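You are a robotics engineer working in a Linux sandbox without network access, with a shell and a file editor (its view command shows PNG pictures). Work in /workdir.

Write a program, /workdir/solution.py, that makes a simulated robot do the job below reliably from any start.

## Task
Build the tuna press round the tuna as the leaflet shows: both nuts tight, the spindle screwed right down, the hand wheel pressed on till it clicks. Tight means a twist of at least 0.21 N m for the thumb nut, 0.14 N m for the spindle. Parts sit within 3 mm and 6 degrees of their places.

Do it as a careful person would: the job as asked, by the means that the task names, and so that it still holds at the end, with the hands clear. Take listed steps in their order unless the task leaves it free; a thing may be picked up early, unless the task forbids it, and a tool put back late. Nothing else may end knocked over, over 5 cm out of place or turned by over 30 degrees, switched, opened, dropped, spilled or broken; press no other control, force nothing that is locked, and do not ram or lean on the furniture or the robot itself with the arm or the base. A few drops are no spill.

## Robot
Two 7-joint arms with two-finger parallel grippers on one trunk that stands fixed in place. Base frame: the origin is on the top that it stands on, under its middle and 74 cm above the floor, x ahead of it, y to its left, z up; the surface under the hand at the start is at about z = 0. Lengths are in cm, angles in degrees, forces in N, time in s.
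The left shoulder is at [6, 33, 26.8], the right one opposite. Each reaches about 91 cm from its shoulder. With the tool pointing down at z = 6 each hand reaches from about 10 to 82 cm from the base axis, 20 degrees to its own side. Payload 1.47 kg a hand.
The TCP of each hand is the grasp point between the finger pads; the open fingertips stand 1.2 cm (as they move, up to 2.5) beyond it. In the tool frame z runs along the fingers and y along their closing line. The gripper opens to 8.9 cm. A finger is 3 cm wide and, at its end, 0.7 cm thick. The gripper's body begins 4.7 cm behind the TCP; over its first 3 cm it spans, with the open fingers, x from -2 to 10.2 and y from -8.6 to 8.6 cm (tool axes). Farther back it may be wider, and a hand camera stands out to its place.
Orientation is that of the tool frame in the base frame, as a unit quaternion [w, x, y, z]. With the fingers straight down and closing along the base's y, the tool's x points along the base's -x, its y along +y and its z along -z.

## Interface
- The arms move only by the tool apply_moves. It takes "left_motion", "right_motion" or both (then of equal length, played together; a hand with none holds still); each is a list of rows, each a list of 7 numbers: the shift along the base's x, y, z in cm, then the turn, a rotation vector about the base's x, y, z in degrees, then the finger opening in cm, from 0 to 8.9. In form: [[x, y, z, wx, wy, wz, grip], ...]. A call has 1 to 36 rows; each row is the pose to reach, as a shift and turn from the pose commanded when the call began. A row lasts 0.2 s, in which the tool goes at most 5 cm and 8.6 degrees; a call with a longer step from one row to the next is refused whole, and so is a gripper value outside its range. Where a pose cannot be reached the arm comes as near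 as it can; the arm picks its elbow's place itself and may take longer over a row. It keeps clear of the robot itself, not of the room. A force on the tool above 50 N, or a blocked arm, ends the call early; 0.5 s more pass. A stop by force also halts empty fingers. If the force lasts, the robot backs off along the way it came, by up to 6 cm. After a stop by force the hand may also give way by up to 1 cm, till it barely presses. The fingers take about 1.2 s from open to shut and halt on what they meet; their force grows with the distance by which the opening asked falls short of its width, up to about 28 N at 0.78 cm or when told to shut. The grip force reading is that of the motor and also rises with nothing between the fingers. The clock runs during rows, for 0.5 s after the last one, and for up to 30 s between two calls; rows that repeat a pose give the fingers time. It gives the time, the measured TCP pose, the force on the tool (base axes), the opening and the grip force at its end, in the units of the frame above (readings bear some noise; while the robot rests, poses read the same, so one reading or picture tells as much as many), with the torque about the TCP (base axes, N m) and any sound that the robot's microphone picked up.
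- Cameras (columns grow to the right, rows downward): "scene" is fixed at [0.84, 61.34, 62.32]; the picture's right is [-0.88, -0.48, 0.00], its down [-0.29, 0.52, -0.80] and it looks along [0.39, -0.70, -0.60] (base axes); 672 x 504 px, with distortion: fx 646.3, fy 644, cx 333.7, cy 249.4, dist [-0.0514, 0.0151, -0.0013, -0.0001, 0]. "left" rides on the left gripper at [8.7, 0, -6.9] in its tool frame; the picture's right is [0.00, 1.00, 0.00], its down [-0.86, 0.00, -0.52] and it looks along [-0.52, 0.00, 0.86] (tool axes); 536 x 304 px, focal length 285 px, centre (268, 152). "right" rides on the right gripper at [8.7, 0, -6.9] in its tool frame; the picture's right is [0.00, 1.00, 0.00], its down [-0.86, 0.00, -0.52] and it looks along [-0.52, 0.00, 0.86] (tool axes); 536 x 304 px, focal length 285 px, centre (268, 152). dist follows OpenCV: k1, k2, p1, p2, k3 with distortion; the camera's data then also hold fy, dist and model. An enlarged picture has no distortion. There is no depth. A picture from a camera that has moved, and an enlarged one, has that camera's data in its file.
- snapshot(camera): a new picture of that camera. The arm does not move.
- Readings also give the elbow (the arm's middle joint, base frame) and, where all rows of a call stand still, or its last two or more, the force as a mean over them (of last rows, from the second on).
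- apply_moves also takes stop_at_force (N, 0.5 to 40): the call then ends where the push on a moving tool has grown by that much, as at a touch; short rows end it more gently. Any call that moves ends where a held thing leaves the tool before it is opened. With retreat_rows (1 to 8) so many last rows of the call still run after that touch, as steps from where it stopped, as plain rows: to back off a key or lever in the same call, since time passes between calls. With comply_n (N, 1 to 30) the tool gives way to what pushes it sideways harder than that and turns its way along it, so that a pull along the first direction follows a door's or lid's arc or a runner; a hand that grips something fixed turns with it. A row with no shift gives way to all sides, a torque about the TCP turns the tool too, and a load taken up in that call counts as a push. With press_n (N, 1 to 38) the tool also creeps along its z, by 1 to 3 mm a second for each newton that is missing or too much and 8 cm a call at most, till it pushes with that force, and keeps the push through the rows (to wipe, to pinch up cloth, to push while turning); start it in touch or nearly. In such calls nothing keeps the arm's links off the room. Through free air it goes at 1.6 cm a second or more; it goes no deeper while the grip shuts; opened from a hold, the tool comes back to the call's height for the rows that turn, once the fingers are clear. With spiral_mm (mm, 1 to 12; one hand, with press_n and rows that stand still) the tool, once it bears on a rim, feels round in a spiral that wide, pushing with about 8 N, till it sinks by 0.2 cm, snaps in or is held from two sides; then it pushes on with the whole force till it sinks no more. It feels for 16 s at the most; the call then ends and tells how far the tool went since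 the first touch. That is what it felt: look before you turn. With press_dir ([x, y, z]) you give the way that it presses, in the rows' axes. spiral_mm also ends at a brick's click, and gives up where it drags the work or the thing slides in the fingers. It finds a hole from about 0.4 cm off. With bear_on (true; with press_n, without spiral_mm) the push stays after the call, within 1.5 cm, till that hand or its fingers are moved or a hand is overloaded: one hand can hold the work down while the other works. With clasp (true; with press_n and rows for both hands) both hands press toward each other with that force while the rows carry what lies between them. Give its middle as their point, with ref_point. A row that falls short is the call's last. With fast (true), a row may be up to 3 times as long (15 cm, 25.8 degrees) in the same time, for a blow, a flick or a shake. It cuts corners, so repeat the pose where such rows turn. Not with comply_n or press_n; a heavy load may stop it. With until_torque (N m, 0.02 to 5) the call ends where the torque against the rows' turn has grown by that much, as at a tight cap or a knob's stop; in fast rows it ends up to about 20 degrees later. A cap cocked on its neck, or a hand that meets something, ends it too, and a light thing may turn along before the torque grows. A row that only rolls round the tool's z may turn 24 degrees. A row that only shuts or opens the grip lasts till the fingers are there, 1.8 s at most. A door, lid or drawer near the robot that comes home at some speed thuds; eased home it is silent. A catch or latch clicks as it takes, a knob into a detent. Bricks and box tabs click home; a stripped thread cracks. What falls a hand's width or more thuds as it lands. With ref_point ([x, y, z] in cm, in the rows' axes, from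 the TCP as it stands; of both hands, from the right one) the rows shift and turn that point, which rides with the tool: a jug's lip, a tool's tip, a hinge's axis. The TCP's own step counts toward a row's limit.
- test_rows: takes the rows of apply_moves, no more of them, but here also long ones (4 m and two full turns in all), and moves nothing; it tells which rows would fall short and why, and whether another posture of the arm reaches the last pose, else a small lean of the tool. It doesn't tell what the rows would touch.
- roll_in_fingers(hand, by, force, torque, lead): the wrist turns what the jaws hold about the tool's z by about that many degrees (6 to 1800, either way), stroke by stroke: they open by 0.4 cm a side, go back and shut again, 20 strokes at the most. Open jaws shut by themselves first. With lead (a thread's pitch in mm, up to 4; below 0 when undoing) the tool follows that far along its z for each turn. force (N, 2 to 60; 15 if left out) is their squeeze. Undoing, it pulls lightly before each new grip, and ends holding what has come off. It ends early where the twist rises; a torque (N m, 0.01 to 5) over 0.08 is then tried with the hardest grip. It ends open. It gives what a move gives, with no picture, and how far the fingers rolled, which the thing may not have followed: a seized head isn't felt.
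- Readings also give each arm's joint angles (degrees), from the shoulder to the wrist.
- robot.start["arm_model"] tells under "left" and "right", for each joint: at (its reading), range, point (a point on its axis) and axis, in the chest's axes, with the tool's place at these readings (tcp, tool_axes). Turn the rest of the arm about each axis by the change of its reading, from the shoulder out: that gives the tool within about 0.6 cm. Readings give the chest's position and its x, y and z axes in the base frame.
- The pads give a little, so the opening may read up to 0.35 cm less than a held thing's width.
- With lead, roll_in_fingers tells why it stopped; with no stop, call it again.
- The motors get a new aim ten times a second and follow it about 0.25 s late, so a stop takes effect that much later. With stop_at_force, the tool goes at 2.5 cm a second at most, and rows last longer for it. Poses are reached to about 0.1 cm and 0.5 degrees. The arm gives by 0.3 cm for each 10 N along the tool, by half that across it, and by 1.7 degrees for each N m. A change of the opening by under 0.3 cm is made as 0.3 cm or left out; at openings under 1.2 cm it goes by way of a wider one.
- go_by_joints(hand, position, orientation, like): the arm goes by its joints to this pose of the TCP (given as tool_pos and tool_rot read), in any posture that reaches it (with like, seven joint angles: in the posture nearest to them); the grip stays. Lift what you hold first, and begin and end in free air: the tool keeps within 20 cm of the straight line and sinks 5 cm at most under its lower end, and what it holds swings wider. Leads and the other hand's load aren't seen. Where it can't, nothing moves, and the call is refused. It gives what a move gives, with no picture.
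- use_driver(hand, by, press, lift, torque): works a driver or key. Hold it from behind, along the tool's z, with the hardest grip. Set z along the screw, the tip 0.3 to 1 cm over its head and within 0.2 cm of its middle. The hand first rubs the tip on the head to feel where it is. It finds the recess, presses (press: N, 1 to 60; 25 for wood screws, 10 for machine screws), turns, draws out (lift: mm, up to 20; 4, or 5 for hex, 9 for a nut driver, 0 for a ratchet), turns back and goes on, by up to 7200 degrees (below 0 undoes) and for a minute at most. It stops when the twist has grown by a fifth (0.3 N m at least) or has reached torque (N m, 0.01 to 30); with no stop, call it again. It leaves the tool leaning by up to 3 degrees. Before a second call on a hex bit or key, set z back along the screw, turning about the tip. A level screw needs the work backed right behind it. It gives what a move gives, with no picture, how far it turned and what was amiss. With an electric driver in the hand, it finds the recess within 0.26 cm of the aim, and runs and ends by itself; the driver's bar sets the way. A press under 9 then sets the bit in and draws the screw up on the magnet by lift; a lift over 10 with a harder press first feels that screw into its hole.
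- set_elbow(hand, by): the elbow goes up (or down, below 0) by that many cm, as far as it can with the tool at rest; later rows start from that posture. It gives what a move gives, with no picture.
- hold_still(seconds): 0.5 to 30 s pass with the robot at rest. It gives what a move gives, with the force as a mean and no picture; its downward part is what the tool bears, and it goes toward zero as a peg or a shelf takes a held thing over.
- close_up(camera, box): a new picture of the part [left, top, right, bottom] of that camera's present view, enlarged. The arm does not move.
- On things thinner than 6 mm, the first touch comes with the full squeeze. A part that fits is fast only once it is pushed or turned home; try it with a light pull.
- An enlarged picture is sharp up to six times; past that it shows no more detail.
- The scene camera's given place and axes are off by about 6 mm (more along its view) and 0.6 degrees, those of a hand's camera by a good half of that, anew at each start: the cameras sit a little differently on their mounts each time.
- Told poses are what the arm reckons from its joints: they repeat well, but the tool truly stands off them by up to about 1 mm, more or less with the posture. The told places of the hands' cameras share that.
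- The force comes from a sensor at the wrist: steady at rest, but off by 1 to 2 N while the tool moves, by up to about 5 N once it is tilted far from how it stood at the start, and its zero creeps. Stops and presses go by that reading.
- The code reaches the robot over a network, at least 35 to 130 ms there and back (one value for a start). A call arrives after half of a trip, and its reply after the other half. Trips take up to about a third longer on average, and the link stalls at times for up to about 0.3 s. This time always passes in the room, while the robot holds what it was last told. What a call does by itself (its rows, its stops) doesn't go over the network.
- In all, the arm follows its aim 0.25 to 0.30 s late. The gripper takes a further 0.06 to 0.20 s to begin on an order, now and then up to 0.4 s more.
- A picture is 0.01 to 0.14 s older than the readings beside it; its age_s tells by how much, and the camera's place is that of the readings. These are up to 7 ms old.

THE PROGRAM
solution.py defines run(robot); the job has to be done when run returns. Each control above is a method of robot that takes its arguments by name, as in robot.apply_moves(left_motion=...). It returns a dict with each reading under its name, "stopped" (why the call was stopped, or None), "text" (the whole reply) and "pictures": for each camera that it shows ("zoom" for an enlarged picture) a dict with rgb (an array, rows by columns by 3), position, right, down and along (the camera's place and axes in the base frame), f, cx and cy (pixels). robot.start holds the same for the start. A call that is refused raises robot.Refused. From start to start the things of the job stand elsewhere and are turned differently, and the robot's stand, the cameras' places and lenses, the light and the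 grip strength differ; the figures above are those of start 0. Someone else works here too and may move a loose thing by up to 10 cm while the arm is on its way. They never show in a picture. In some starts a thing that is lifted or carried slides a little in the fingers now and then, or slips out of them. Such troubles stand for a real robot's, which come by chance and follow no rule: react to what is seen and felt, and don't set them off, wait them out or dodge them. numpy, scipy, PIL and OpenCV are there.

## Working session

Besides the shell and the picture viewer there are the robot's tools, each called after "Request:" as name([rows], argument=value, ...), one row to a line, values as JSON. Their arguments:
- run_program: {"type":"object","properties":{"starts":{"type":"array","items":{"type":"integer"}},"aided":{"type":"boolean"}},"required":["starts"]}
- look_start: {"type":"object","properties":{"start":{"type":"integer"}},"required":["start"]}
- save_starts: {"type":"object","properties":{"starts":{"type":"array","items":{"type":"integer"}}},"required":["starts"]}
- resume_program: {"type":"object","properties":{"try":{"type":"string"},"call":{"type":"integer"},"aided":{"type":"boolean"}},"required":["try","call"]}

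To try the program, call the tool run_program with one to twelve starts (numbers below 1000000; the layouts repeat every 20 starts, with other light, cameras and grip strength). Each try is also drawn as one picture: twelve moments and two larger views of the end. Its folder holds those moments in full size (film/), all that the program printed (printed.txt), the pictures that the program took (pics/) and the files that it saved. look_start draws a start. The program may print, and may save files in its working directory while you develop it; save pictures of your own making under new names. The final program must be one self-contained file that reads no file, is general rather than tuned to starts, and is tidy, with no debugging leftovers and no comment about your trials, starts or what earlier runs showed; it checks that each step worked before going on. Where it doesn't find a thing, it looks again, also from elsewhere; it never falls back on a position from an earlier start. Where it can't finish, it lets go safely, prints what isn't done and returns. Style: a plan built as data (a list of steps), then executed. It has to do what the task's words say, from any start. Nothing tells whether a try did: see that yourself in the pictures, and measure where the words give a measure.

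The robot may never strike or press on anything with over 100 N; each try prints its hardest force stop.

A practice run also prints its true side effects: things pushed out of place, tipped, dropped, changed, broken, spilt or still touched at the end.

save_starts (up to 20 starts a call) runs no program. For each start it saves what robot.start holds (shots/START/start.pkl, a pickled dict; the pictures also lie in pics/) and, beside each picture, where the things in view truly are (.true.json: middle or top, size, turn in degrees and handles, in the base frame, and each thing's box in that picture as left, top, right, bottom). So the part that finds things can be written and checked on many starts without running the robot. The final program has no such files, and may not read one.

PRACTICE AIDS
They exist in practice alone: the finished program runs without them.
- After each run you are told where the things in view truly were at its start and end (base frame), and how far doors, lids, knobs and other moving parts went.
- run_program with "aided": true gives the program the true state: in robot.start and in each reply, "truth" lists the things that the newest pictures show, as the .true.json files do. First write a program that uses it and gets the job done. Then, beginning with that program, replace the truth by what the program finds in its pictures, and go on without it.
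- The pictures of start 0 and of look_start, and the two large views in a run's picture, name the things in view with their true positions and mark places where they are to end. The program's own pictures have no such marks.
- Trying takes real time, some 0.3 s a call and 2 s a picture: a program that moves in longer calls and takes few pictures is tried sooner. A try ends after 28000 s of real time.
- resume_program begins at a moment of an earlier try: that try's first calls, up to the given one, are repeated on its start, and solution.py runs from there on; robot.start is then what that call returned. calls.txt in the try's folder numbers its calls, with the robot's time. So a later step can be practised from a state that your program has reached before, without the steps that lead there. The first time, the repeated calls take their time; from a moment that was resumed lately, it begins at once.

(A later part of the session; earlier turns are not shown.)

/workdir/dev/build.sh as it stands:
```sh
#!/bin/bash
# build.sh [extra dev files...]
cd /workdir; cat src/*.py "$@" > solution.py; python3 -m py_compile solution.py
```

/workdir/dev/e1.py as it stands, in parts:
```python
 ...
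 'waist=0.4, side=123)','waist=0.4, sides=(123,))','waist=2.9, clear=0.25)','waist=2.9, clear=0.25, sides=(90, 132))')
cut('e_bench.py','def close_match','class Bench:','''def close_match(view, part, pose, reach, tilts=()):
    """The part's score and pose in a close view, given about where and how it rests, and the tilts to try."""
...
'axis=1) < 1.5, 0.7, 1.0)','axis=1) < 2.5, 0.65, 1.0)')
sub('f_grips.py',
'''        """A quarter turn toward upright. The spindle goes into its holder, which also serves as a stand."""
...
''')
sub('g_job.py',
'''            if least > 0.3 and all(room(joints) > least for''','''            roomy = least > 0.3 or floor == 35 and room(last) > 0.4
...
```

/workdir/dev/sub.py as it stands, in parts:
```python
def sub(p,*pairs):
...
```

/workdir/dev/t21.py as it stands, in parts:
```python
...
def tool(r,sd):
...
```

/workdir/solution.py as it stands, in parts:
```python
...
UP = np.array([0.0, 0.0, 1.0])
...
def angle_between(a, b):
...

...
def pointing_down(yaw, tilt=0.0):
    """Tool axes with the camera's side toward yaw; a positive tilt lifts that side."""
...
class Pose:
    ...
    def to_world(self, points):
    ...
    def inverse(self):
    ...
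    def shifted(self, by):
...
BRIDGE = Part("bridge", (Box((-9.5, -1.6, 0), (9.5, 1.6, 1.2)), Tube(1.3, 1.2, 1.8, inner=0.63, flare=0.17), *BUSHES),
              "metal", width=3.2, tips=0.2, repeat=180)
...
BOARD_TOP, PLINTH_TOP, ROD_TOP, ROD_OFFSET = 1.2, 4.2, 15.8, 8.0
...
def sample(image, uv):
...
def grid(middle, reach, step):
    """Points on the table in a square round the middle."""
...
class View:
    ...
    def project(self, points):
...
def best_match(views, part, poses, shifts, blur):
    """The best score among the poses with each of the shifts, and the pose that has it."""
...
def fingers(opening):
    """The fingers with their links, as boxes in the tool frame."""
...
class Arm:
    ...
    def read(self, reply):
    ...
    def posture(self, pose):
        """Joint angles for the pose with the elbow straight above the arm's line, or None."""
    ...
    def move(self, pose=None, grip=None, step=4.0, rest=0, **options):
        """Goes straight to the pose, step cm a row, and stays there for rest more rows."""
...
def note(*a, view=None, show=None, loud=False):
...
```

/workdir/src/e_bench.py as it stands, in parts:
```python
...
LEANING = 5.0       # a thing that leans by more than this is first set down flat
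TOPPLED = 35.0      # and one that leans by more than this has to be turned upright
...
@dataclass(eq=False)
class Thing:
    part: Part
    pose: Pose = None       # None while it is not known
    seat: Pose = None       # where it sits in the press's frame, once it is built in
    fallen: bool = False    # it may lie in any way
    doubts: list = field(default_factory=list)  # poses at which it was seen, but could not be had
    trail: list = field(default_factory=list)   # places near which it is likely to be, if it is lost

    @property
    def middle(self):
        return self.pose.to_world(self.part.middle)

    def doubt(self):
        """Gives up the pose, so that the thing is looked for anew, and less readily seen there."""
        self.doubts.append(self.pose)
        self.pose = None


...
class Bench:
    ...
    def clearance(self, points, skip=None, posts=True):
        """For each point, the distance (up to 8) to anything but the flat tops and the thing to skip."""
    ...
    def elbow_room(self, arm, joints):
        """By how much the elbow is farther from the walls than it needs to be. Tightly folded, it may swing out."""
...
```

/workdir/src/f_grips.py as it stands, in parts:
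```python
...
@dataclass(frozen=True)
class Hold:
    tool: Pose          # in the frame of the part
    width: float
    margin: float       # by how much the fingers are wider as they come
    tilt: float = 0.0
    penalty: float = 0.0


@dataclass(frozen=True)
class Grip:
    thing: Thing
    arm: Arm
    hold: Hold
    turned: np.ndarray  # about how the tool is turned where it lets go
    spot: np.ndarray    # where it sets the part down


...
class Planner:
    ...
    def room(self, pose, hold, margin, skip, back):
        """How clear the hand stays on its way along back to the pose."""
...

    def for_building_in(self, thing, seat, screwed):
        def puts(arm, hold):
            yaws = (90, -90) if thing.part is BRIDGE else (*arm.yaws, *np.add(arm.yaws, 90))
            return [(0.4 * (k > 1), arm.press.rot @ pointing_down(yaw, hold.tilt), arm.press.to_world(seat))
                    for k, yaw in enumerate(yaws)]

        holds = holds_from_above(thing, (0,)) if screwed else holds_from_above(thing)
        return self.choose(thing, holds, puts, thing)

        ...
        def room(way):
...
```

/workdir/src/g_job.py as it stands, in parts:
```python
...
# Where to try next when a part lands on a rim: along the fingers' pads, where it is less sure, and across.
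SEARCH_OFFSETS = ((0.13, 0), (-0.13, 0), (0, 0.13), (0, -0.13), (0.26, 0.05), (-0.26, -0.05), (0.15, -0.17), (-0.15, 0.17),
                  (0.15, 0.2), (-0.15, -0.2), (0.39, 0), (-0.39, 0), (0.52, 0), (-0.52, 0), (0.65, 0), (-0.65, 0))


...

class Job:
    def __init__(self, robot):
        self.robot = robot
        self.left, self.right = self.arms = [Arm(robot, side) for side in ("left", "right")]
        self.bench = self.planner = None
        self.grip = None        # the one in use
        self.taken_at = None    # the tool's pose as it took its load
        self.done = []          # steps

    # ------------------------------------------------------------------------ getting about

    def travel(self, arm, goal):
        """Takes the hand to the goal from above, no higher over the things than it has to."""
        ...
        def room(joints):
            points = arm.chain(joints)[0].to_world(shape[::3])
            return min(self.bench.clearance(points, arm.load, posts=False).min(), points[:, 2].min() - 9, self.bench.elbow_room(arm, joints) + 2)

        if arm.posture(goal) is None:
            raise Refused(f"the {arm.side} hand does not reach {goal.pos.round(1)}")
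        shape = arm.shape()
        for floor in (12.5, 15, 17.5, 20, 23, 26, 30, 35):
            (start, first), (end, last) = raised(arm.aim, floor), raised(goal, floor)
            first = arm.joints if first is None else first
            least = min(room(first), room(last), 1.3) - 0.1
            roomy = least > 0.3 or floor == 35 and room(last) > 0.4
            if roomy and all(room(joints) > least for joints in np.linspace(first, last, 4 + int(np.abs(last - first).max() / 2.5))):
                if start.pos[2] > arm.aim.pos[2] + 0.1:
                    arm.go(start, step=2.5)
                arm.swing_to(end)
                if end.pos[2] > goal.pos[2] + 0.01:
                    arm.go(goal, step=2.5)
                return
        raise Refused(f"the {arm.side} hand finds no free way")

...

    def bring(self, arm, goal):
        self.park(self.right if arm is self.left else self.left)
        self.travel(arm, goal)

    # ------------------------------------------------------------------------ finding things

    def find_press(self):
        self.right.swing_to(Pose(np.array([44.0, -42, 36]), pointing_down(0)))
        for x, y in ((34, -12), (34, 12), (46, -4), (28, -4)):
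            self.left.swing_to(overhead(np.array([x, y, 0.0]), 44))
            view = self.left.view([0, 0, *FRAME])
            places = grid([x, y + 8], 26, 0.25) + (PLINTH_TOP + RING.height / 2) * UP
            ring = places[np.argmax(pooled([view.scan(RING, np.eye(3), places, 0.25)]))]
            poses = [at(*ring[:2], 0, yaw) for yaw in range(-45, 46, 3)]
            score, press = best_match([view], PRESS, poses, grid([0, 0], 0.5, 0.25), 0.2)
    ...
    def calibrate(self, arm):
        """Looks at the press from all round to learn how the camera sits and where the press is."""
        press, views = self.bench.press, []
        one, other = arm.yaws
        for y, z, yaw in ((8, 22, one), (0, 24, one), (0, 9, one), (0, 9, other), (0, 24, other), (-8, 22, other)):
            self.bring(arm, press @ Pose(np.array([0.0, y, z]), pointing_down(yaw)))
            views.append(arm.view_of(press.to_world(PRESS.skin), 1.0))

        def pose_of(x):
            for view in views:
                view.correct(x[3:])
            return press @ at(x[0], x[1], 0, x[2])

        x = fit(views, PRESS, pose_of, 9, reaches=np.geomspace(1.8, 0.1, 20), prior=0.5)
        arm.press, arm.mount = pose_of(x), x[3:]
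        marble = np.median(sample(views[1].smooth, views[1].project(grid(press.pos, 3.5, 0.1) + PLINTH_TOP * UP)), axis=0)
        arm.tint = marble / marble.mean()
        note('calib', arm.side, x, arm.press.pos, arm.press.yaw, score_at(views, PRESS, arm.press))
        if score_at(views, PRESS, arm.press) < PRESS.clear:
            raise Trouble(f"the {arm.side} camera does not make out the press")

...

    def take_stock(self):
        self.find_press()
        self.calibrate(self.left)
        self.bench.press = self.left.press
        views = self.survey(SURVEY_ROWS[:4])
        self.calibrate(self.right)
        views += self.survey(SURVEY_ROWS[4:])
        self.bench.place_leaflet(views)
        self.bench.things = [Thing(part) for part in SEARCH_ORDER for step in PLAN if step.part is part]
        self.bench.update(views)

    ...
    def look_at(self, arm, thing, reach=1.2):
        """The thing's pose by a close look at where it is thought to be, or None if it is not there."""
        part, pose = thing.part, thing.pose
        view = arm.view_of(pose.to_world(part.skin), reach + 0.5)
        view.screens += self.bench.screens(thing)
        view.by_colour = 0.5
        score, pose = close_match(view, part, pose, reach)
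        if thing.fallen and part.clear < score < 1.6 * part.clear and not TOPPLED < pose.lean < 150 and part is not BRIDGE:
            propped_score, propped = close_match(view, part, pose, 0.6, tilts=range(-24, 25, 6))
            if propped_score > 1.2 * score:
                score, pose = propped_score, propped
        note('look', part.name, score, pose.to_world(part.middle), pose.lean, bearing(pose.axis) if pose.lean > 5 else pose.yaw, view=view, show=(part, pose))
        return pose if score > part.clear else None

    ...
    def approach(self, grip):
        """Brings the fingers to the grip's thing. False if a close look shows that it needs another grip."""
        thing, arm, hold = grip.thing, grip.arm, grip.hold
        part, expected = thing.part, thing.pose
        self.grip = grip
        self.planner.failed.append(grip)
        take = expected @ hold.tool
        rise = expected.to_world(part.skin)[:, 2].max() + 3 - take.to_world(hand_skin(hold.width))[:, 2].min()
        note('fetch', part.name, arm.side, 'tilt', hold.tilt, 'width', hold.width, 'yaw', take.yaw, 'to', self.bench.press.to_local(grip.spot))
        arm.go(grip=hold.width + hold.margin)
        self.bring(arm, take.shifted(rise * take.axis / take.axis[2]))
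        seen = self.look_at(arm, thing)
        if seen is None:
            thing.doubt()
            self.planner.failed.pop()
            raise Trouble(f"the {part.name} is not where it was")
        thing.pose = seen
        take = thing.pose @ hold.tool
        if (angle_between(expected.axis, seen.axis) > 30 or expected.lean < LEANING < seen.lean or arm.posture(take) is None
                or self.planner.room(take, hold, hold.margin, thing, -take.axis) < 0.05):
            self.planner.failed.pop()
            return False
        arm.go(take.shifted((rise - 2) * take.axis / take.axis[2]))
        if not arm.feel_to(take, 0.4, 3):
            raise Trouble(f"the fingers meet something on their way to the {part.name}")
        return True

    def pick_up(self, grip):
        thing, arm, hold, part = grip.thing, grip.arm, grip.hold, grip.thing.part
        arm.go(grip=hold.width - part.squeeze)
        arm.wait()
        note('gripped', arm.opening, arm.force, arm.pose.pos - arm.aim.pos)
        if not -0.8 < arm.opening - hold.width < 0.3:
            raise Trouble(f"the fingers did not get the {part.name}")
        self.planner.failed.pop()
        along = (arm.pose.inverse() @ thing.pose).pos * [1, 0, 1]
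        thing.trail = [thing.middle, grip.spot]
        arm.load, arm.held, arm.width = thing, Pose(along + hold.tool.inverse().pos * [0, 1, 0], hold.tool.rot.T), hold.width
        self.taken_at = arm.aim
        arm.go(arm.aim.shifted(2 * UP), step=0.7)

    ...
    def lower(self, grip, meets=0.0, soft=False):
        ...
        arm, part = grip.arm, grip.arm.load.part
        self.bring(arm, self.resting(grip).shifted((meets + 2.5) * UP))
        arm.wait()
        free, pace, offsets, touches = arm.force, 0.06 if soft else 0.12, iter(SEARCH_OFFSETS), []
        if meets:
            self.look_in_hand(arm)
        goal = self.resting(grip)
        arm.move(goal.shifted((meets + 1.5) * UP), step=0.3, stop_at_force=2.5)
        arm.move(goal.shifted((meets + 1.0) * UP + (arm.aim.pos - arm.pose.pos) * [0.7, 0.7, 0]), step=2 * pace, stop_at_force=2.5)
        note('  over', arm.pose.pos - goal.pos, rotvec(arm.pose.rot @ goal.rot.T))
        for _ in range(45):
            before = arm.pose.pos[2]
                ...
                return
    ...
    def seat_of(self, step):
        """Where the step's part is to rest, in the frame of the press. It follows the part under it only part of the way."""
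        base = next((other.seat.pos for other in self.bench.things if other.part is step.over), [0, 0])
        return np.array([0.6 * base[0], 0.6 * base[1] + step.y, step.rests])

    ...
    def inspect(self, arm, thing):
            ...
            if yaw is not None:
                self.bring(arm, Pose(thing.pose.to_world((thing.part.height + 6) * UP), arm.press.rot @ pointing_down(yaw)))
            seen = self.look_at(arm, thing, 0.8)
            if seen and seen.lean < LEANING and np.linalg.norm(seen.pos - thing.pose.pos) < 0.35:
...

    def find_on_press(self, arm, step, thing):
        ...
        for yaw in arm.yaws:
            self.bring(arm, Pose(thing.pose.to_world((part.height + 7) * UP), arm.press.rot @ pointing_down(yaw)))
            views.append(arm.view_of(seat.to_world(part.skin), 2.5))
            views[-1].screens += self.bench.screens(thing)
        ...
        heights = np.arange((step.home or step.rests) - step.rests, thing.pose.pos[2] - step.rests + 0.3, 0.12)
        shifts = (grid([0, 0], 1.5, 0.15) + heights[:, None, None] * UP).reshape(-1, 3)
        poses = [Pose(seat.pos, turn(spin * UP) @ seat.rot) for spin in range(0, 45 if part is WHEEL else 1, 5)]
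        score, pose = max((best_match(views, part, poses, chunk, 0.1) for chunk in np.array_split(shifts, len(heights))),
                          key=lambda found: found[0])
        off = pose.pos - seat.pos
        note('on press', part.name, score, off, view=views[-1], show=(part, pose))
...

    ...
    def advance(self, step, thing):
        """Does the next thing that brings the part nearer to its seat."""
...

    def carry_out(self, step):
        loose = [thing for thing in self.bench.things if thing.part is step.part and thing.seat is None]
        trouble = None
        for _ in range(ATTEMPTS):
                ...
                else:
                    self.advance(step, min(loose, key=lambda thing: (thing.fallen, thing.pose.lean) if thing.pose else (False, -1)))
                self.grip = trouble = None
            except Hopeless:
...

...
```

```bash
cd /workdir/dev; cat > /tmp/ed3.py <<'E'
from sub import sub
sub('g_job.py',
'''SEARCH_OFFSETS = ((0.13, 0), (-0.13, 0), (0, 0.13), (0, -0.13), (0.26, 0.05), (-0.26, -0.05), (0.15, -0.17), (-0.15, 0.17),
                  (0.15, 0.2), (-0.15, -0.2), (0.39, 0), (-0.39, 0), (0.52, 0), (-0.52, 0), (0.65, 0), (-0.65, 0))
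''','''SEARCH_OFFSETS = [(side * along, side * across)
                  for along, across in ((0.13, 0), (0, 0.13), (0.26, 0.05), (0.15, -0.17), (0.15, 0.2),
                                        (0.39, 0), (0.52, 0), (0.65, 0))
                  for side in (1, -1)]
''',
'''            return min(self.bench.clearance(points, arm.load, posts=False).min(), points[:, 2].min() - 9, self.bench.elbow_room(arm, joints) + 2)
''','''            return min(self.bench.clearance(points, arm.load, posts=False).min(), points[:, 2].min() - 9,
                       self.bench.elbow_room(arm, joints) + 2)
''',
'''            if roomy and all(room(joints) > least for joints in np.linspace(first, last, 4 + int(np.abs(last - first).max() / 2.5))):
''','''            path = np.linspace(first, last, 4 + int(np.abs(last - first).max() / 2.5))
            if roomy and all(room(joints) > least for joints in path):
''',
'''        marble = np.median(sample(views[1].smooth, views[1].project(grid(press.pos, 3.5, 0.1) + PLINTH_TOP * UP)), axis=0)
''','''        inside_ring = views[1].project(grid(press.pos, 3.5, 0.1) + PLINTH_TOP * UP)
        marble = np.median(sample(views[1].smooth, inside_ring), axis=0)
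''',
'''        if thing.fallen and part.clear < score < 1.6 * part.clear and not TOPPLED < pose.lean < 150 and part is not BRIDGE:
''','''        may_be_propped = thing.fallen and part is not BRIDGE and not TOPPLED < pose.lean < 150
        if may_be_propped and part.clear < score < 1.6 * part.clear:
''',
'''        if (angle_between(expected.axis, seen.axis) > 30 or expected.lean < LEANING < seen.lean or arm.posture(take) is None
                or self.planner.room(take, hold, hold.margin, thing, -take.axis) < 0.05):
''','''        lies_otherwise = angle_between(expected.axis, seen.axis) > 30 or expected.lean < LEANING < seen.lean
        cramped = self.planner.room(take, hold, hold.margin, thing, -take.axis) < 0.05
        if lies_otherwise or cramped or arm.posture(take) is None:
''',
'''        arm.load, arm.held, arm.width = thing, Pose(along + hold.tool.inverse().pos * [0, 1, 0], hold.tool.rot.T), hold.width
''','''        arm.load, arm.width = thing, hold.width
        arm.held = Pose(along + hold.tool.inverse().pos * [0, 1, 0], hold.tool.rot.T)
''',
'''        arm.move(goal.shifted((meets + 1.0) * UP + (arm.aim.pos - arm.pose.pos) * [0.7, 0.7, 0]), step=2 * pace, stop_at_force=2.5)
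''','''        shortfall = (arm.aim.pos - arm.pose.pos) * [1, 1, 0]
        arm.move(goal.shifted((meets + 1.0) * UP + 0.7 * shortfall), step=2 * pace, stop_at_force=2.5)
''',
'''        """Where the step's part is to rest, in the frame of the press. It follows the part under it only part of the way."""
''','''        """Where the step's part is to rest, in the frame of the press. It partly follows the part under it."""
''',
'''                self.bring(arm, Pose(thing.pose.to_world((thing.part.height + 6) * UP), arm.press.rot @ pointing_down(yaw)))
''','''                self.hover(arm, thing, 6, yaw)
''',
'''            self.bring(arm, Pose(thing.pose.to_world((part.height + 7) * UP), arm.press.rot @ pointing_down(yaw)))
''','''            self.hover(arm, thing, 7, yaw)
''',
'''        self.travel(arm, goal)

    # ------------------------------------------------------------------------ finding things

    def find_press(self):
''','''        self.travel(arm, goal)

    def hover(self, arm, thing, height, yaw):
        """Brings the hand that high over a thing in the press."""
        place = thing.pose.to_world((thing.part.height + height) * UP)
        self.bring(arm, Pose(place, arm.press.rot @ pointing_down(yaw)))

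    # ------------------------------------------------------------------------ finding things

    def find_press(self):
        """Looks for the ring and the plinth, from one place after another."""
''',
'''        score, pose = max((best_match(views, part, poses, chunk, 0.1) for chunk in np.array_split(shifts, len(heights))),
                          key=lambda found: found[0])
''','''        score, pose = max((best_match(views, part, poses, level, 0.1) for level in shifts), key=lambda found: found[0])
''',
'''        shifts = (grid([0, 0], 1.5, 0.15) + heights[:, None, None] * UP).reshape(-1, 3)
''','''        shifts = grid([0, 0], 1.5, 0.15) + heights[:, None, None] * UP
''',
'''                    self.advance(step, min(loose, key=lambda thing: (thing.fallen, thing.pose.lean) if thing.pose else (False, -1)))
''','''                    self.advance(step, min(loose, key=Thing.awkwardness))
''',
'''class Job:
    def __init__''','''class Job:
    """Carries out the steps of the plan with both arms."""

    def __init__''',
'''    def bring(self, arm, goal):
''','''    def bring(self, arm, goal):
        """Takes the hand to the goal once the other one is out of the way."""
''',
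'''    def take_stock(self):
''','''    def take_stock(self):
        """Finds the press, the leaflet and the loose parts."""
''',
'''    def pick_up(self, grip):
''','''    def pick_up(self, grip):
        """Closes the fingers, checks by their opening that they have the part, and lifts it."""
''',
'''    def carry_out(self, step):
''','''    def carry_out(self, step):
        """Works on the step, and recovers from what goes wrong, till its part is seen to sit in its place."""
''',
'''        self.grip = None        # the one in use
        self.taken_at = None    # the tool's pose as it took its load
        self.done = []          # steps
''','''        self.grip = None        # the grip in use
        self.taken_at = None    # the tool's pose as it took its load
        self.done = []          # the steps that are finished
''')
sub('e_bench.py','''    def doubt(self):
''','''    def awkwardness(self):
        """Orders twin parts: a lost one is looked for first, and one that stands is taken before one that fell."""
        return (self.fallen, self.pose.lean) if self.pose else (False, -1)

    def doubt(self):
''','''class Thing:
    part: Part
''','''class Thing:
    """One part on the bench, and what is known of it."""
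    part: Part
''')
sub('f_grips.py','''class Hold:
    tool''','''class Hold:
    """A way to have a part between the fingers."""
    tool''','''class Grip:
    thing''','''class Grip:
    """A way to take a thing from where it is to a spot."""
    thing''','''    def for_building_in(self, thing, seat, screwed):
''','''    def for_building_in(self, thing, seat, screwed):
        """Takes a standing thing to its seat in the press."""
''')
E
PYTHONPATH=. python3 /tmp/ed3.py; cat > final.sh <<'E'
#!/bin/bash
cd /workdir; cat src/*.py | grep -v "^ *note(" > solution.py; python3 -m py_compile solution.py; grep -c "note(" solution.py; wc -l solution.py
E
chmod +x final.sh; ./final.sh; cd ..; grep -n '.\{121,\}' solution.py | cut -c1-150; cat > /tmp/unused.py <<'E'
import ast,collections,builtins
src=open('/workdir/solution.py').read(); t=ast.parse(src)
names=collections.Counter(n.id for n in ast.walk(t) if isinstance(n,ast.Name) and isinstance(n.ctx,ast.Load))
attrs=collections.Counter(n.attr for n in ast.walk(t) if isinstance(n,ast.Attribute) and isinstance(n.ctx,ast.Load))
for n in ast.walk(t):
    if isinstance(n,(ast.FunctionDef,ast.ClassDef)) and not names[n.name] and not attrs[n.name] and not n.name.startswith('__'): print('unused def',n.name)
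    if isinstance(n,ast.Attribute) and isinstance(n.ctx,ast.Store) and not attrs[n.attr]: print('unused attr',n.attr)
    if isinstance(n,ast.FunctionDef):
        ld={m.id for m in ast.walk(n) if isinstance(m,ast.Name) and isinstance(m.ctx,ast.Load)}
        st={m.id for m in ast.walk(n) if isinstance(m,ast.Name) and isinstance(m.ctx,ast.Store)}|{a.arg for a in n.args.args}
        u=st-ld-{'_','self'}
        if u: print('unused local',n.name,u)
    if isinstance(n,ast.alias) and not names[n.asname or n.name]: print('unused import',n.name)
for n in t.body:
    if isinstance(n,ast.Assign):
        for m in ast.walk(n.targets[0]):
            if isinstance(m,ast.Name) and not names[m.id]: print('unused global',m.id)
import symtable
g={s.get_name() for s in symtable.symtable(src,'s','exec').get_symbols() if s.is_assigned() or s.is_imported() or s.is_namespace()}
def walk(tb):
    for s in tb.get_symbols():
        if s.is_global() and s.is_referenced() and s.get_name() not in g and not hasattr(builtins,s.get_name()): print('undefined',tb.get_name(),s.get_name())
    for c in tb.get_children(): walk(c)
walk(symtable.symtable(src,'s','exec'))
E
python3 /tmp/unused.py
```

```text
0
1703 solution.py
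unused def run
unused local puts {'arm'}
unused local puts {'arm'}
```

```bash
cd /workdir; dev/build.sh dev/logger.py; cd dev; export OMP_NUM_THREADS=1; (timeout 500 python3 t16.py 0 > /tmp/t16_0b.txt 2>&1;  timeout 200 python3 t16.py 1 > /tmp/t16_1b.txt 2>&1 ) & timeout 400 python3 t30.py 2>&1 | tail -5 | cut -c1-200; wait; diff <(sed 's/ [0-9]*s$//' /tmp/t16_0.txt /tmp/t16_1.txt) <(sed 's/ [0-9]*s$//' /tmp/t16_0b.txt /tmp/t16_1b.txt) | cut -c1-160; head -20 t30.py | cut -c1-160
```

```text
Traceback (most recent call last):
  File "/workdir/dev/t30.py", line 22, in <module>
    parts=[globals()[n] for n in sys.argv[1].split(',')]; out={}
                                 ~~~~~~~~^^^
IndexError: list index out of range
4c4
< 6 *sleev:Lt-16@[14. 26.] plung:Lt12 *nut:Rt-12>0.5@[ 14. -10.] *spind:R[0.7]w1.0@[ 14. -10.] *spind:Lt-35[0.4]
---
> 6 *sleev:Lt-16@[14. 26.] plung:Lt12 *nut:Rt-12@[ 14. -10.] *spind:R[0.7]w1.0@[ 14. -10.] *spind:Lt-35[0.4]
15c15
< 9 *nut:Rt-12>0.5@[14.  2.] *nut:Rt-12@[  2. -34.] *spind:R[0.7]w2.9@[14.  2.] *spind:Rt-35[0.3]
---
> 9 *nut:Rt-12@[  2. -34.] *nut:Rt-12@[  2. -34.] *spind:R[0.7]w2.9@[14.  2.] *spind:Rt-35[0.3]
20c20
< 19 plung:Lt-12[0.9] *nut:Rt-12>0.5@[ 14. -10.] *spind:Rt50
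---
> 19 plung:Lt-12[0.9] *nut:Rt-12@[ 14. -10.] *spind:Rt50
# survey scores from run logs: true score / best false score.  t30.py parts RUNGLOB...
from lib import *
import sys,glob,os,re
B=pickle.load(open('bear.pkl','rb'))
def survey_of(run):
    l=load(run); txt=open(f'/workdir/runs/{run}/dbg.txt').read()
    cal={m[2]:(int(m[1]),np.array(m[3].split(),float),np.array(m[4].split(),float),float(m[5])) for m in re.finditer(r'(\d+) calib (\w+) \[(.*?)\] \[(.*?)\] (\S
    end=int(re.search(r'(\d+) spot',txt)[1]); P=pics(l); press=at(*cal['left'][2],cal['left'][3]); views=[]; tint={}
    for sd in cal:
        v=View([p for p in P if p['side']==sd and p['i']<=cal[sd][0]][-5],cal[sd][1][3:],np.ones(3))
        m=np.median(sample(v.smooth,v.project(grid(press.pos,3.5,.1)+PLINTH_TOP*UP)),axis=0); tint[sd]=m/m.mean()
    for p in P:
        if cal[p['side']][0]<p['i']<=end: views.append(View(p,cal[p['side']][1][3:],tint[p['side']]))
    class Rb: start=l[0][2]
    b=Bench(press,[Arm(Rb,'left'),Arm(Rb,'right')]); b.place_leaflet(views)
    return b,views,all_truth(l[:end+1]),l
def true_pose(t,s,b):
    part=NAMES[t['name']]; c=np.array(t['centre'])
    rot=turn((90 if part is BRIDGE else 0)*UP) if t['tilt']<5 else swing(UP,heading(B[s%20])) if t['tilt']==90 else turn([180,0,0]) if t['tilt']>170 else turn([
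    return Pose(c-rot@part.middle,rot)
```

Request:
run_program(starts=[100,101,102,103,104,105,106,107,108,109,110,111])

```text
start 100: the program ran to its end; ended at 2244 s after 926 calls; force stops 0; side effects: none; picture: runs/028_start100/film.png
truly, at the start (base frame, cm): drip dish middle [35.0, 12.0, 2.2], turned -90.0 degrees; drain block middle [34.0, 24.0, 2.3], turned -90.0 degrees; cake of tuna middle [44.6, 15.1, 2.7], turned -93.0 degrees; perforated sleeve middle [45.7, 7.0, 4.4], turned 149.0 degrees; plunger middle [26.8, -23.9, 2.9], turned 10.0 degrees; bridge bar middle [47.5, -33.5, 3.3], turned -90.0 degrees; spacer tube middle [40.0, -33.0, 5.9], turned -90.0 degrees; spacer tube middle [40.0, -39.0, 5.9], turned -90.0 degrees; thumb nut middle [29.4, -32.8, 2.0], turned 15.0 degrees; thumb nut middle [35.4, -43.1, 2.0], turned 175.0 degrees; spindle middle [41.7, -19.7, 2.7], turned 133.0 degrees; hand wheel middle [43.7, -6.9, 2.1], turned 89.0 degrees; press plinth middle [31.0, -8.0, 8.5], turned -90.0 degrees; press parts board middle [36.0, -8.0, 1.4], turned -90.0 degrees; tuna press leaflet middle [62.3, -11.4, 13.3], turned -90.0 degrees
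truly, at the end (base frame, cm): drip dish middle [31.0, -8.0, 5.2], turned -67.0 degrees; drain block middle [31.0, -8.0, 5.7], turned -143.0 degrees; cake of tuna middle [31.0, -8.0, 8.2], turned -161.0 degrees; perforated sleeve middle [31.0, -8.0, 7.8], turned 81.0 degrees; plunger middle [31.0, -8.1, 11.4], turned -43.0 degrees; bridge bar middle [31.0, -8.1, 14.4], turned -90.0 degrees; spacer tube middle [31.0, 0.0, 8.8], turned -67.0 degrees; spacer tube middle [31.0, -16.0, 8.8], turned -68.0 degrees; thumb nut middle [31.0, -16.0, 15.4], turned -52.0 degrees; thumb nut middle [31.0, 0.0, 15.4], turned -175.0 degrees; spindle middle [41.6, -17.7, 2.6], turned 101.0 degrees; hand wheel middle [43.7, -6.9, 2.1], turned 89.0 degrees
 361 TROUBLE the spindle slipped out of the fingers
 439 TROUBLE the spindle is not where it was
 517 TROUBLE the spindle is not where it was
 595 TROUBLE the spindle is not where it was
 690 TROUBLE the fingers did not get the spindle
 767 TROUBLE the spindle is not where it was
 845 TROUBLE the spindle is not where it was
 923 TROUBLE the spindle is not where it was
Stopped because the spindle could not be built in (the spindle is not where it was). Not built in: spindle, hand wheel.
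real s 4979 calls 927

start 101: the program ran to its end; ended at 1167 s after 461 calls; force stops 0; side effects: none; picture: runs/028_start101/film.png
truly, at the start (base frame, cm): drip dish middle [35.0, 12.0, 2.2], turned -90.0 degrees; drain block middle [35.7, 22.2, 2.3], turned 6.0 degrees; cake of tuna middle [47.3, 9.1, 2.7], turned -54.0 degrees; perforated sleeve middle [52.3, 21.0, 4.1], turned -81.0 degrees; plunger middle [27.5, -26.9, 2.9], turned -18.0 degrees; bridge bar middle [47.5, -33.5, 3.3], turned -90.0 degrees; spacer tube middle [40.0, -33.0, 5.9], turned -90.0 degrees; spacer tube middle [40.0, -39.0, 5.9], turned -90.0 degrees; thumb nut middle [26.3, -34.9, 2.0], turned 137.0 degrees; thumb nut middle [25.9, -41.0, 2.0], turned -52.0 degrees; spindle middle [40.0, -25.0, 3.6], turned -90.0 degrees; hand wheel middle [45.3, -16.9, 2.1], turned -58.0 degrees; tuna press leaflet middle [62.4, -11.1, 13.3], turned -90.0 degrees; press parts board middle [36.0, -8.0, 1.4], turned -90.0 degrees; press plinth middle [31.0, -8.0, 8.5], turned -90.0 degrees
truly, at the end (base frame, cm): drip dish middle [31.0, -8.0, 5.2], turned -63.0 degrees; cake of tuna middle [31.0, -8.1, 8.2], turned -122.0 degrees; perforated sleeve middle [31.1, -8.1, 7.8], turned -57.0 degrees; plunger middle [31.1, -8.0, 11.4], turned -11.0 degrees; bridge bar middle [31.0, -8.0, 14.4], turned -90.0 degrees; spacer tube middle [31.0, -16.0, 8.8], turned -67.0 degrees; thumb nut middle [31.0, -16.0, 15.4], turned 2.0 degrees; hand wheel middle [31.0, -8.0, 17.6], turned -41.0 degrees
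  82 TROUBLE the drip dish slipped out of the fingers
The press is built.
real s 2494 calls 462

start 102: the program ran to its end; ended at 1133 s after 441 calls; force stops 0; side effects: none; picture: runs/028_start102/film.png
truly, at the start (base frame, cm): drip dish middle [35.0, 17.0, 2.2], turned -90.0 degrees; drain block middle [34.0, 29.0, 2.3], turned -90.0 degrees; cake of tuna middle [47.4, 17.5, 2.7], turned 35.0 degrees; perforated sleeve middle [52.8, 27.2, 4.0], turned -48.0 degrees; plunger middle [35.7, -41.6, 2.9], turned 78.0 degrees; bridge bar middle [47.5, -28.5, 3.3], turned -90.0 degrees; spacer tube middle [40.0, -28.0, 5.9], turned -90.0 degrees; spacer tube middle [40.0, -34.0, 5.9], turned -90.0 degrees; thumb nut middle [22.6, -22.1, 2.0], turned 134.0 degrees; thumb nut middle [35.3, -31.7, 2.0], turned -169.0 degrees; spindle middle [38.5, -17.2, 2.7], turned 160.0 degrees; hand wheel middle [44.4, -9.9, 2.1], turned 28.0 degrees; press plinth middle [31.0, -3.0, 8.5], turned -90.0 degrees; press parts board middle [36.0, -3.0, 1.4], turned -90.0 degrees; tuna press leaflet middle [63.0, -3.0, 13.3], turned -90.0 degrees
truly, at the end (base frame, cm): drip dish middle [31.0, -3.0, 5.2], turned -157.0 degrees; drain block middle [31.0, -3.0, 5.7], turned -128.0 degrees; cake of tuna middle [31.1, -3.0, 8.2], turned -33.0 degrees; perforated sleeve middle [31.0, -3.1, 7.8], turned -24.0 degrees; plunger middle [31.0, -3.1, 11.4], turned 100.0 degrees; bridge bar middle [31.0, -3.0, 14.4], turned -90.0 degrees; spacer tube middle [31.0, 5.0, 8.8], turned -68.0 degrees; spacer tube middle [31.0, -11.0, 8.8], turned -68.0 degrees; thumb nut middle [31.0, -11.0, 15.4], turned 82.0 degrees; thumb nut middle [31.0, 5.0, 15.4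], turned -145.0 degrees; spindle middle [31.0, -3.0, 15.5], turned -86.0 degrees; hand wheel middle [31.0, -3.0, 17.6], turned 45.0 degrees
The press is built.
real s 2519 calls 442

start 103: the program ran to its end; ended at 1263 s after 533 calls; force stops 0; side effects: none; picture: runs/028_start103/film.png
truly, at the start (base frame, cm): drip dish middle [29.3, 15.9, 2.2], turned 6.0 degrees; drain block middle [33.9, 29.3, 2.3], turned -156.0 degrees; cake of tuna middle [41.0, 16.0, 2.7], turned -90.0 degrees; perforated sleeve middle [47.4, 29.6, 4.1], turned 171.0 degrees; plunger middle [27.2, -39.5, 2.9], turned -133.0 degrees; bridge bar middle [42.5, -28.5, 3.3], turned -90.0 degrees; spacer tube middle [35.0, -28.0, 5.9], turned -90.0 degrees; spacer tube middle [35.0, -34.0, 5.9], turned -90.0 degrees; thumb nut middle [23.9, -29.8, 2.0], turned -170.0 degrees; thumb nut middle [18.7, -32.3, 2.0], turned -89.0 degrees; spindle middle [36.4, -16.6, 2.7], turned 133.0 degrees; hand wheel middle [44.2, -10.3, 2.1], turned 0.0 degrees; tuna press leaflet middle [58.0, -3.0, 13.3], turned -90.0 degrees; press plinth middle [26.0, -3.0, 8.5], turned -90.0 degrees; press parts board middle [31.0, -3.0, 1.4], turned -90.0 degrees
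truly, at the end (base frame, cm): drip dish middle [26.0, -2.9, 5.2], turned 29.0 degrees; cake of tuna middle [26.0, -3.0, 8.2], turned -157.0 degrees; perforated sleeve middle [25.9, -3.0, 7.8], turned -166.0 degrees; plunger middle [26.0, -3.1, 11.4], turned -92.0 degrees; bridge bar middle [25.9, -3.0, 14.4], turned -90.0 degrees; spacer tube middle [26.0, 5.0, 8.8], turned -68.0 degrees; spacer tube middle [26.1, -11.0, 8.8], turned -68.0 degrees; thumb nut middle [26.0, 5.0, 15.4], turned -130.0 degrees; thumb nut middle [26.0, -11.0, 15.4], turned -12.0 degrees; hand wheel middle [25.9, -3.0, 17.6], turned -44.0 degrees
 101 TROUBLE the drain block is not where it was
 474 TROUBLE the hand wheel slipped out of the fingers
The press is built.
real s 2807 calls 534

start 104: the program ran to its end; ended at 1207 s after 493 calls; force stops 0; side effects: none; picture: runs/028_start104/film.png
truly, at the start (base frame, cm): drip dish middle [30.0, 22.0, 2.2], turned -90.0 degrees; drain block middle [29.0, 34.0, 2.3], turned -90.0 degrees; cake of tuna middle [39.8, 19.0, 2.7], turned -176.0 degrees; perforated sleeve middle [42.8, 35.5, 4.4], turned 40.0 degrees; plunger middle [27.7, -22.0, 2.9], turned 99.0 degrees; bridge bar middle [42.5, -23.5, 3.3], turned -90.0 degrees; spacer tube middle [35.0, -23.0, 5.9], turned -90.0 degrees; spacer tube middle [35.0, -29.0, 5.9], turned -90.0 degrees; thumb nut middle [17.3, -17.8, 2.0], turned -68.0 degrees; thumb nut middle [23.4, -28.1, 2.0], turned 95.0 degrees; spindle middle [26.4, -15.3, 2.7], turned -125.0 degrees; hand wheel middle [39.2, -1.6, 2.1], turned -107.0 degrees; tuna press leaflet middle [57.8, 0.1, 13.3], turned -91.0 degrees; press plinth middle [26.0, 2.0, 8.5], turned -90.0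 degrees; press parts board middle [31.0, 2.0, 1.4], turned -90.0 degrees
truly, at the end (base frame, cm): drip dish middle [26.0, 2.0, 5.2], turned -67.0 degrees; cake of tuna middle [26.1, 2.0, 8.2], turned 117.0 degrees; perforated sleeve middle [26.1, 2.0, 7.8], turned -28.0 degrees; plunger middle [26.1, 2.0, 11.4], turned 107.0 degrees; bridge bar middle [26.0, 2.0, 14.4], turned -90.0 degrees; spacer tube middle [26.0, 10.0, 8.8], turned -67.0 degrees; spacer tube middle [26.0, -6.1, 8.8], turned -67.0 degrees; thumb nut middle [26.0, -6.0, 15.4], turned -93.0 degrees; thumb nut middle [26.0, 10.0, 15.4], turned 147.0 degrees; hand wheel middle [26.0, 2.0, 17.6], turned -92.0 degrees
 329 TROUBLE the thumb nut slipped out of the fingers
The press is built.
real s 2711 calls 494

start 105: the program ran to its end; ended at 1060 s after 398 calls; force stops 0; side effects: none; picture: runs/028_start105/film.png
truly, at the start (base frame, cm): drip dish middle [30.0, 22.0, 2.2], turned -90.0 degrees; drain block middle [29.3, 31.2, 2.3], turned 88.0 degrees; cake of tuna middle [40.8, 17.7, 2.7], turned -170.0 degrees; perforated sleeve middle [41.3, 26.1, 4.4], turned 9.0 degrees; plunger middle [20.4, -27.6, 2.9], turned -170.0 degrees; bridge bar middle [42.5, -23.5, 3.3], turned -90.0 degrees; spacer tube middle [35.0, -23.0, 5.9], turned -90.0 degrees; spacer tube middle [35.0, -29.0, 5.9], turned -90.0 degrees; thumb nut middle [19.3, -20.8, 2.0], turned 70.0 degrees; thumb nut middle [30.5, -30.7, 2.0], turned 70.0 degrees; spindle middle [35.0, -15.0, 3.6], turned -90.0 degrees; hand wheel middle [40.6, 4.1, 2.1], turned 135.0 degrees; tuna press leaflet middle [57.9, 1.3, 13.3], turned -91.0 degrees; press parts board middle [31.0, 2.0, 1.4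], turned -90.0 degrees; press plinth middle [26.0, 2.0, 8.5], turned -90.0 degrees
truly, at the end (base frame, cm): drip dish middle [26.1, 2.0, 5.2], turned -67.0 degrees; cake of tuna middle [26.1, 2.0, 8.2], turned 124.0 degrees; perforated sleeve middle [26.1, 2.0, 7.8], turned -58.0 degrees; plunger middle [26.1, 1.9, 11.4], turned -178.0 degrees; bridge bar middle [26.1, 2.0, 14.4], turned -90.0 degrees; spacer tube middle [26.1, 10.0, 8.8], turned -68.0 degrees; spacer tube middle [26.0, -6.0, 8.8], turned -68.0 degrees; thumb nut middle [26.0, -6.0, 15.4], turned 48.0 degrees; thumb nut middle [26.0, 10.0, 15.4], turned 127.0 degrees; hand wheel middle [26.1, 2.0, 17.6], turned 136.0 degrees
 303 TROUBLE the left arm cannot go there: it found no way there; nothing moved
The press is built.
real s 2403 calls 396

start 106: the program ran to its end; ended at 1230 s after 505 calls; force stops 0; side effects: none; picture: runs/028_start106/film.png
truly, at the start (base frame, cm): drip dish middle [28.8, 17.6, 2.2], turned -18.0 degrees; drain block middle [37.8, 30.8, 2.3], turned -105.0 degrees; cake of tuna middle [44.0, 19.0, 2.7], turned 73.0 degrees; perforated sleeve middle [47.9, 31.2, 3.9], turned 82.0 degrees; plunger middle [17.4, -20.9, 2.9], turned -112.0 degrees; bridge bar middle [42.5, -28.5, 3.3], turned -90.0 degrees; spacer tube middle [35.0, -28.0, 5.9], turned -90.0 degrees; spacer tube middle [35.0, -34.0, 5.9], turned -90.0 degrees; thumb nut middle [23.6, -28.0, 2.0], turned 19.0 degrees; thumb nut middle [24.4, -37.8, 2.0], turned -166.0 degrees; spindle middle [36.6, -23.2, 2.7], turned 24.0 degrees; hand wheel middle [40.9, 2.6, 2.1], turned 84.0 degrees; tuna press leaflet middle [58.2, -3.1, 13.3], turned -90.0 degrees; press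 plinth middle [26.0, -3.0, 8.5], turned -90.0 degrees; press parts board middle [31.0, -3.0, 1.4], turned -90.0 degrees
truly, at the end (base frame, cm): drip dish middle [26.1, -3.0, 5.2], turned -56.0 degrees; drain block middle [26.1, -3.0, 5.7], turned 172.0 degrees; cake of tuna middle [26.1, -3.0, 8.2], turned 6.0 degrees; perforated sleeve middle [26.1, -3.0, 7.8], turned 103.0 degrees; plunger middle [26.0, -3.0, 11.4], turned -59.0 degrees; bridge bar middle [26.1, -3.0, 14.4], turned -90.0 degrees; spacer tube middle [26.0, 5.0, 8.8], turned -68.0 degrees; spacer tube middle [26.0, -11.0, 8.8], turned -68.0 degrees; thumb nut middle [26.0, 5.0, 15.4], turned -14.0 degrees; thumb nut middle [26.0, -11.0, 15.4], turned 19.0 degrees; spindle middle [26.1, -3.0, 15.5], turned 156.0 degrees; hand wheel middle [26.1, -3.0, 17.6], turned 91.0 degrees
  80 TROUBLE the fingers did not get the drip dish
The press is built.
real s 2717 calls 506

start 107: the program ran to its end; ended at 1156 s after 461 calls; force stops 0; side effects: none; picture: runs/028_start107/film.png
truly, at the start (base frame, cm): drip dish middle [35.0, 12.0, 2.2], turned -90.0 degrees; drain block middle [47.1, 0.2, 2.3], turned -95.0 degrees; cake of tuna middle [47.1, 8.9, 2.7], turned 144.0 degrees; perforated sleeve middle [53.0, 20.1, 3.9], turned 12.0 degrees; plunger middle [42.6, -47.7, 2.9], turned -3.0 degrees; bridge bar middle [47.5, -33.5, 3.3], turned -90.0 degrees; spacer tube middle [40.0, -33.0, 5.9], turned -90.0 degrees; spacer tube middle [40.0, -39.0, 5.9], turned -90.0 degrees; thumb nut middle [32.6, -37.4, 2.0], turned 171.0 degrees; thumb nut middle [24.8, -39.4, 2.0], turned -57.0 degrees; spindle middle [35.4, -28.4, 2.7], turned -174.0 degrees; hand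 wheel middle [45.2, -17.7, 2.1], turned 176.0 degrees; press plinth middle [31.0, -8.0, 8.5], turned -90.0 degrees; press parts board middle [36.0, -8.0, 1.4], turned -90.0 degrees; tuna press leaflet middle [62.6, -6.9, 13.3], turned -90.0 degrees
truly, at the end (base frame, cm): drip dish middle [31.0, -8.1, 5.2], turned -67.0 degrees; drain block middle [30.9, -8.0, 5.7], turned -72.0 degrees; cake of tuna middle [31.0, -8.1, 8.2], turned 77.0 degrees; perforated sleeve middle [31.0, -8.1, 7.8], turned 34.0 degrees; plunger middle [30.9, -8.1, 11.4], turned 5.0 degrees; bridge bar middle [30.9, -8.0, 14.4], turned -90.0 degrees; spacer tube middle [30.9, 0.0, 8.8], turned -69.0 degrees; spacer tube middle [31.0, -16.0, 8.8], turned -68.0 degrees; thumb nut middle [31.0, 0.0, 15.4], turned -152.0 degrees; thumb nut middle [31.0, -16.0, 15.4], turned 54.0 degrees; spindle middle [30.9, -8.0, 15.5], turned -94.0 degrees; hand wheel middle [30.9, -8.0, 17.6], turned 179.0 degrees
The press is built.
real s 2612 calls 462

start 108: the program ran to its end; ended at 1070 s after 414 calls; force stops 0; side effects: none; picture: runs/028_start108/film.png
truly, at the start (base frame, cm): drip dish middle [33.2, 10.9, 2.2], turned -88.0 degrees; drain block middle [54.1, 25.2, 1.1], turned -28.0 degrees; cake of tuna middle [48.5, 13.0, 2.7], turned 90.0 degrees; perforated sleeve middle [45.0, 22.0, 4.4], turned -90.0 degrees; plunger middle [22.2, -34.2, 2.9], turned -134.0 degrees; bridge bar middle [47.5, -33.5, 3.3], turned -90.0 degrees; spacer tube middle [40.0, -33.0, 5.9], turned -90.0 degrees; spacer tube middle [40.0, -39.0, 5.9], turned -90.0 degrees; thumb nut middle [35.3, -38.0, 2.0], turned -118.0 degrees; thumb nut middle [36.6, -43.8, 2.0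], turned -73.0 degrees; spindle middle [40.0, -25.0, 3.6], turned -90.0 degrees; hand wheel middle [44.6, -5.4, 2.1], turned -25.0 degrees; press plinth middle [31.0, -8.0, 8.5], turned -90.0 degrees; press parts board middle [36.0, -8.0, 1.4], turned -90.0 degrees; tuna press leaflet middle [63.0, -8.0, 13.3], turned -90.0 degrees
truly, at the end (base frame, cm): drip dish middle [30.9, -8.0, 5.2], turned -65.0 degrees; drain block middle [30.9, -8.0, 5.7], turned 9.0 degrees; cake of tuna middle [31.0, -8.0, 8.2], turned 23.0 degrees; perforated sleeve middle [31.0, -8.0, 7.8], turned -156.0 degrees; plunger middle [31.0, -8.0, 11.4], turned -142.0 degrees; bridge bar middle [31.0, -8.0, 14.4], turned -90.0 degrees; spacer tube middle [31.0, 0.0, 8.8], turned -68.0 degrees; spacer tube middle [31.1, -16.0, 8.8], turned -67.0 degrees; thumb nut middle [31.0, 0.0, 15.4], turned -122.0 degrees; thumb nut middle [31.0, -16.0, 15.4], turned -68.0 degrees; spindle middle [31.0, -8.0, 15.5], turned -65.0 degrees; hand wheel middle [31.0, -8.0, 17.6], turned -46.0 degrees
 153 TROUBLE the sleeve is not where it was
The press is built.
real s 2307 calls 415

start 109: the program ran to its end; ended at 1272 s after 514 calls; force stops 0; side effects: none; picture: runs/028_start109/film.png
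truly, at the start (base frame, cm): drip dish middle [33.6, 11.7, 2.2], turned -76.0 degrees; drain block middle [37.7, 24.9, 2.3], turned -59.0 degrees; cake of tuna middle [47.5, 7.7, 2.7], turned 154.0 degrees; perforated sleeve middle [47.3, 25.5, 4.4], turned -77.0 degrees; plunger middle [30.1, -32.4, 2.9], turned 81.0 degrees; bridge bar middle [47.5, -33.5, 3.3], turned -90.0 degrees; spacer tube middle [40.0, -33.0, 5.9], turned -90.0 degrees; spacer tube middle [40.0, -39.0, 5.9], turned -90.0 degrees; thumb nut middle [23.7, -37.9, 2.0], turned 146.0 degrees; thumb nut middle [24.4, -45.4, 2.0], turned -36.0 degrees; spindle middle [40.6, -22.3, 2.7], turned -42.0 degrees; hand wheel middle [47.3, -15.6, 2.1], turned -47.0 degrees; press plinth middle [31.0, -8.0, 8.5], turned -90.0 degrees; press parts board middle [36.0, -8.0, 1.4], turned -90.0 degrees; tuna press leaflet middle [63.0, -8.0, 13.3], turned -90.0 degrees
truly, at the end (base frame, cm): drip dish middle [31.0, -8.0, 5.2], turned -54.0 degrees; drain block middle [31.1, -8.0, 5.7], turned -71.0 degrees; cake of tuna middle [31.2, -8.0, 8.2], turned 86.0 degrees; perforated sleeve middle [31.1, -7.9, 7.8], turned -145.0 degrees; plunger middle [31.1, -8.0, 11.4], turned 59.0 degrees; bridge bar middle [31.1, -8.0, 14.4], turned -90.0 degrees; spacer tube middle [31.1, 0.0, 8.8], turned -75.0 degrees; spacer tube middle [31.1, -16.0, 8.8], turned -68.0 degrees; thumb nut middle [31.0, 0.0, 15.4], turned -101.0 degrees; thumb nut middle [31.0, -16.0, 15.4], turned 34.0 degrees; spindle middle [31.1, -8.0, 15.5], turned -114.0 degrees; hand wheel middle [31.1, -8.0, 17.6], turned -45.0 degrees
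 421 TROUBLE the spindle slipped out of the fingers
The press is built.
real s 2781 calls 515

start 110: the program ran to its end; ended at 1145 s after 467 calls; force stops 0; side effects: none; picture: runs/028_start110/film.png
truly, at the start (base frame, cm): drip dish middle [35.0, 17.0, 2.2], turned -90.0 degrees; drain block middle [34.0, 29.0, 2.3], turned -90.0 degrees; cake of tuna middle [45.5, 11.5, 2.7], turned 92.0 degrees; perforated sleeve middle [49.9, 28.7, 4.4], turned 155.0 degrees; plunger middle [23.4, -20.2, 2.9], turned 154.0 degrees; bridge bar middle [47.5, -28.5, 3.3], turned -90.0 degrees; spacer tube middle [40.0, -28.0, 5.9], turned -90.0 degrees; spacer tube middle [40.0, -34.0, 5.9], turned -90.0 degrees; thumb nut middle [34.8, -26.0, 2.0], turned 140.0 degrees; thumb nut middle [25.7, -31.1, 2.0], turned 90.0 degrees; spindle middle [44.3, -20.4, 2.7], turned 21.0 degrees; hand wheel middle [47.4, 0.0, 2.1], turned 101.0 degrees; tuna press leaflet middle [63.0, -3.0, 13.3], turned -90.0 degrees; press plinth middle [31.0, -3.0, 8.5], turned -90.0 degrees; press parts board middle [36.0, -3.0, 1.4], turned -90.0 degrees
truly, at the end (base frame, cm): drip dish middle [31.1, -3.0, 5.2], turned -157.0 degrees; cake of tuna middle [31.0, -2.9, 8.2], turned 25.0 degrees; perforated sleeve middle [31.1, -3.0, 7.8], turned 87.0 degrees; plunger middle [31.1, -3.0, 11.4], turned -109.0 degrees; bridge bar middle [31.1, -3.0, 14.4], turned -90.0 degrees; spacer tube middle [31.1, 5.0, 8.8], turned -67.0 degrees; spacer tube middle [31.1, -11.0, 8.8], turned -69.0 degrees; thumb nut middle [31.0, 5.0, 15.4], turned 152.0 degrees; thumb nut middle [31.0, -11.0, 15.4], turned 69.0 degrees; hand wheel middle [31.1, -3.0, 17.6], turned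 89.0 degrees
 406 TROUBLE the hand wheel is not where it was
The press is built.
real s 2547 calls 468

start 111: the program ran to its end; ended at 1218 s after 475 calls; force stops 0; side effects: none; picture: runs/028_start111/film.png
truly, at the start (base frame, cm): drip dish middle [34.8, 23.5, 2.2], turned 86.0 degrees; drain block middle [54.0, 22.9, 1.1], turned -174.0 degrees; cake of tuna middle [48.5, 12.1, 2.7], turned 116.0 degrees; perforated sleeve middle [45.0, 27.0, 4.4], turned -90.0 degrees; plunger middle [25.6, -19.1, 2.9], turned 35.0 degrees; bridge bar middle [47.5, -28.5, 3.3], turned -90.0 degrees; spacer tube middle [40.0, -28.0, 5.9], turned -90.0 degrees; spacer tube middle [40.0, -34.0, 5.9], turned -90.0 degrees; thumb nut middle [29.8, -26.0, 2.0], turned -170.0 degrees; thumb nut middle [24.9, -38.9, 2.0], turned -136.0 degrees; spindle middle [34.6, -19.0, 2.7], turned 90.0 degrees; hand wheel middle [46.2, -9.4, 2.1], turned -125.0 degrees; press plinth middle [31.0, -3.0, 8.5], turned -90.0 degrees; press parts board middle [36.0, -3.0, 1.4], turned -90.0 degrees; tuna press leaflet middle [63.0, -3.0, 13.3], turned -90.0 degrees
truly, at the end (base frame, cm): drip dish middle [31.0, -2.9, 5.2], turned -11.0 degrees; drain block middle [31.1, -2.9, 5.7], turned -122.0 degrees; cake of tuna middle [31.1, -2.9, 8.2], turned 34.0 degrees; perforated sleeve middle [31.1, -2.9, 7.8], turned -157.0 degrees; plunger middle [31.2, -3.0, 11.4], turned 58.0 degrees; bridge bar middle [31.1, -3.0, 14.4], turned -90.0 degrees; spacer tube middle [31.1, 5.0, 8.8], turned -68.0 degrees; spacer tube middle [31.1, -11.0, 8.8], turned -67.0 degrees; thumb nut middle [31.0, 5.0, 15.4], turned -104.0 degrees; thumb nut middle [31.0, -11.0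, 15.4], turned -39.0 degrees; spindle middle [31.1, -3.0, 15.6], turned 26.0 degrees; hand wheel middle [31.1, -3.0, 17.6], turned -136.0 degrees
 153 TROUBLE the sleeve is not where it was
The press is built.
real s 2759 calls 476
```

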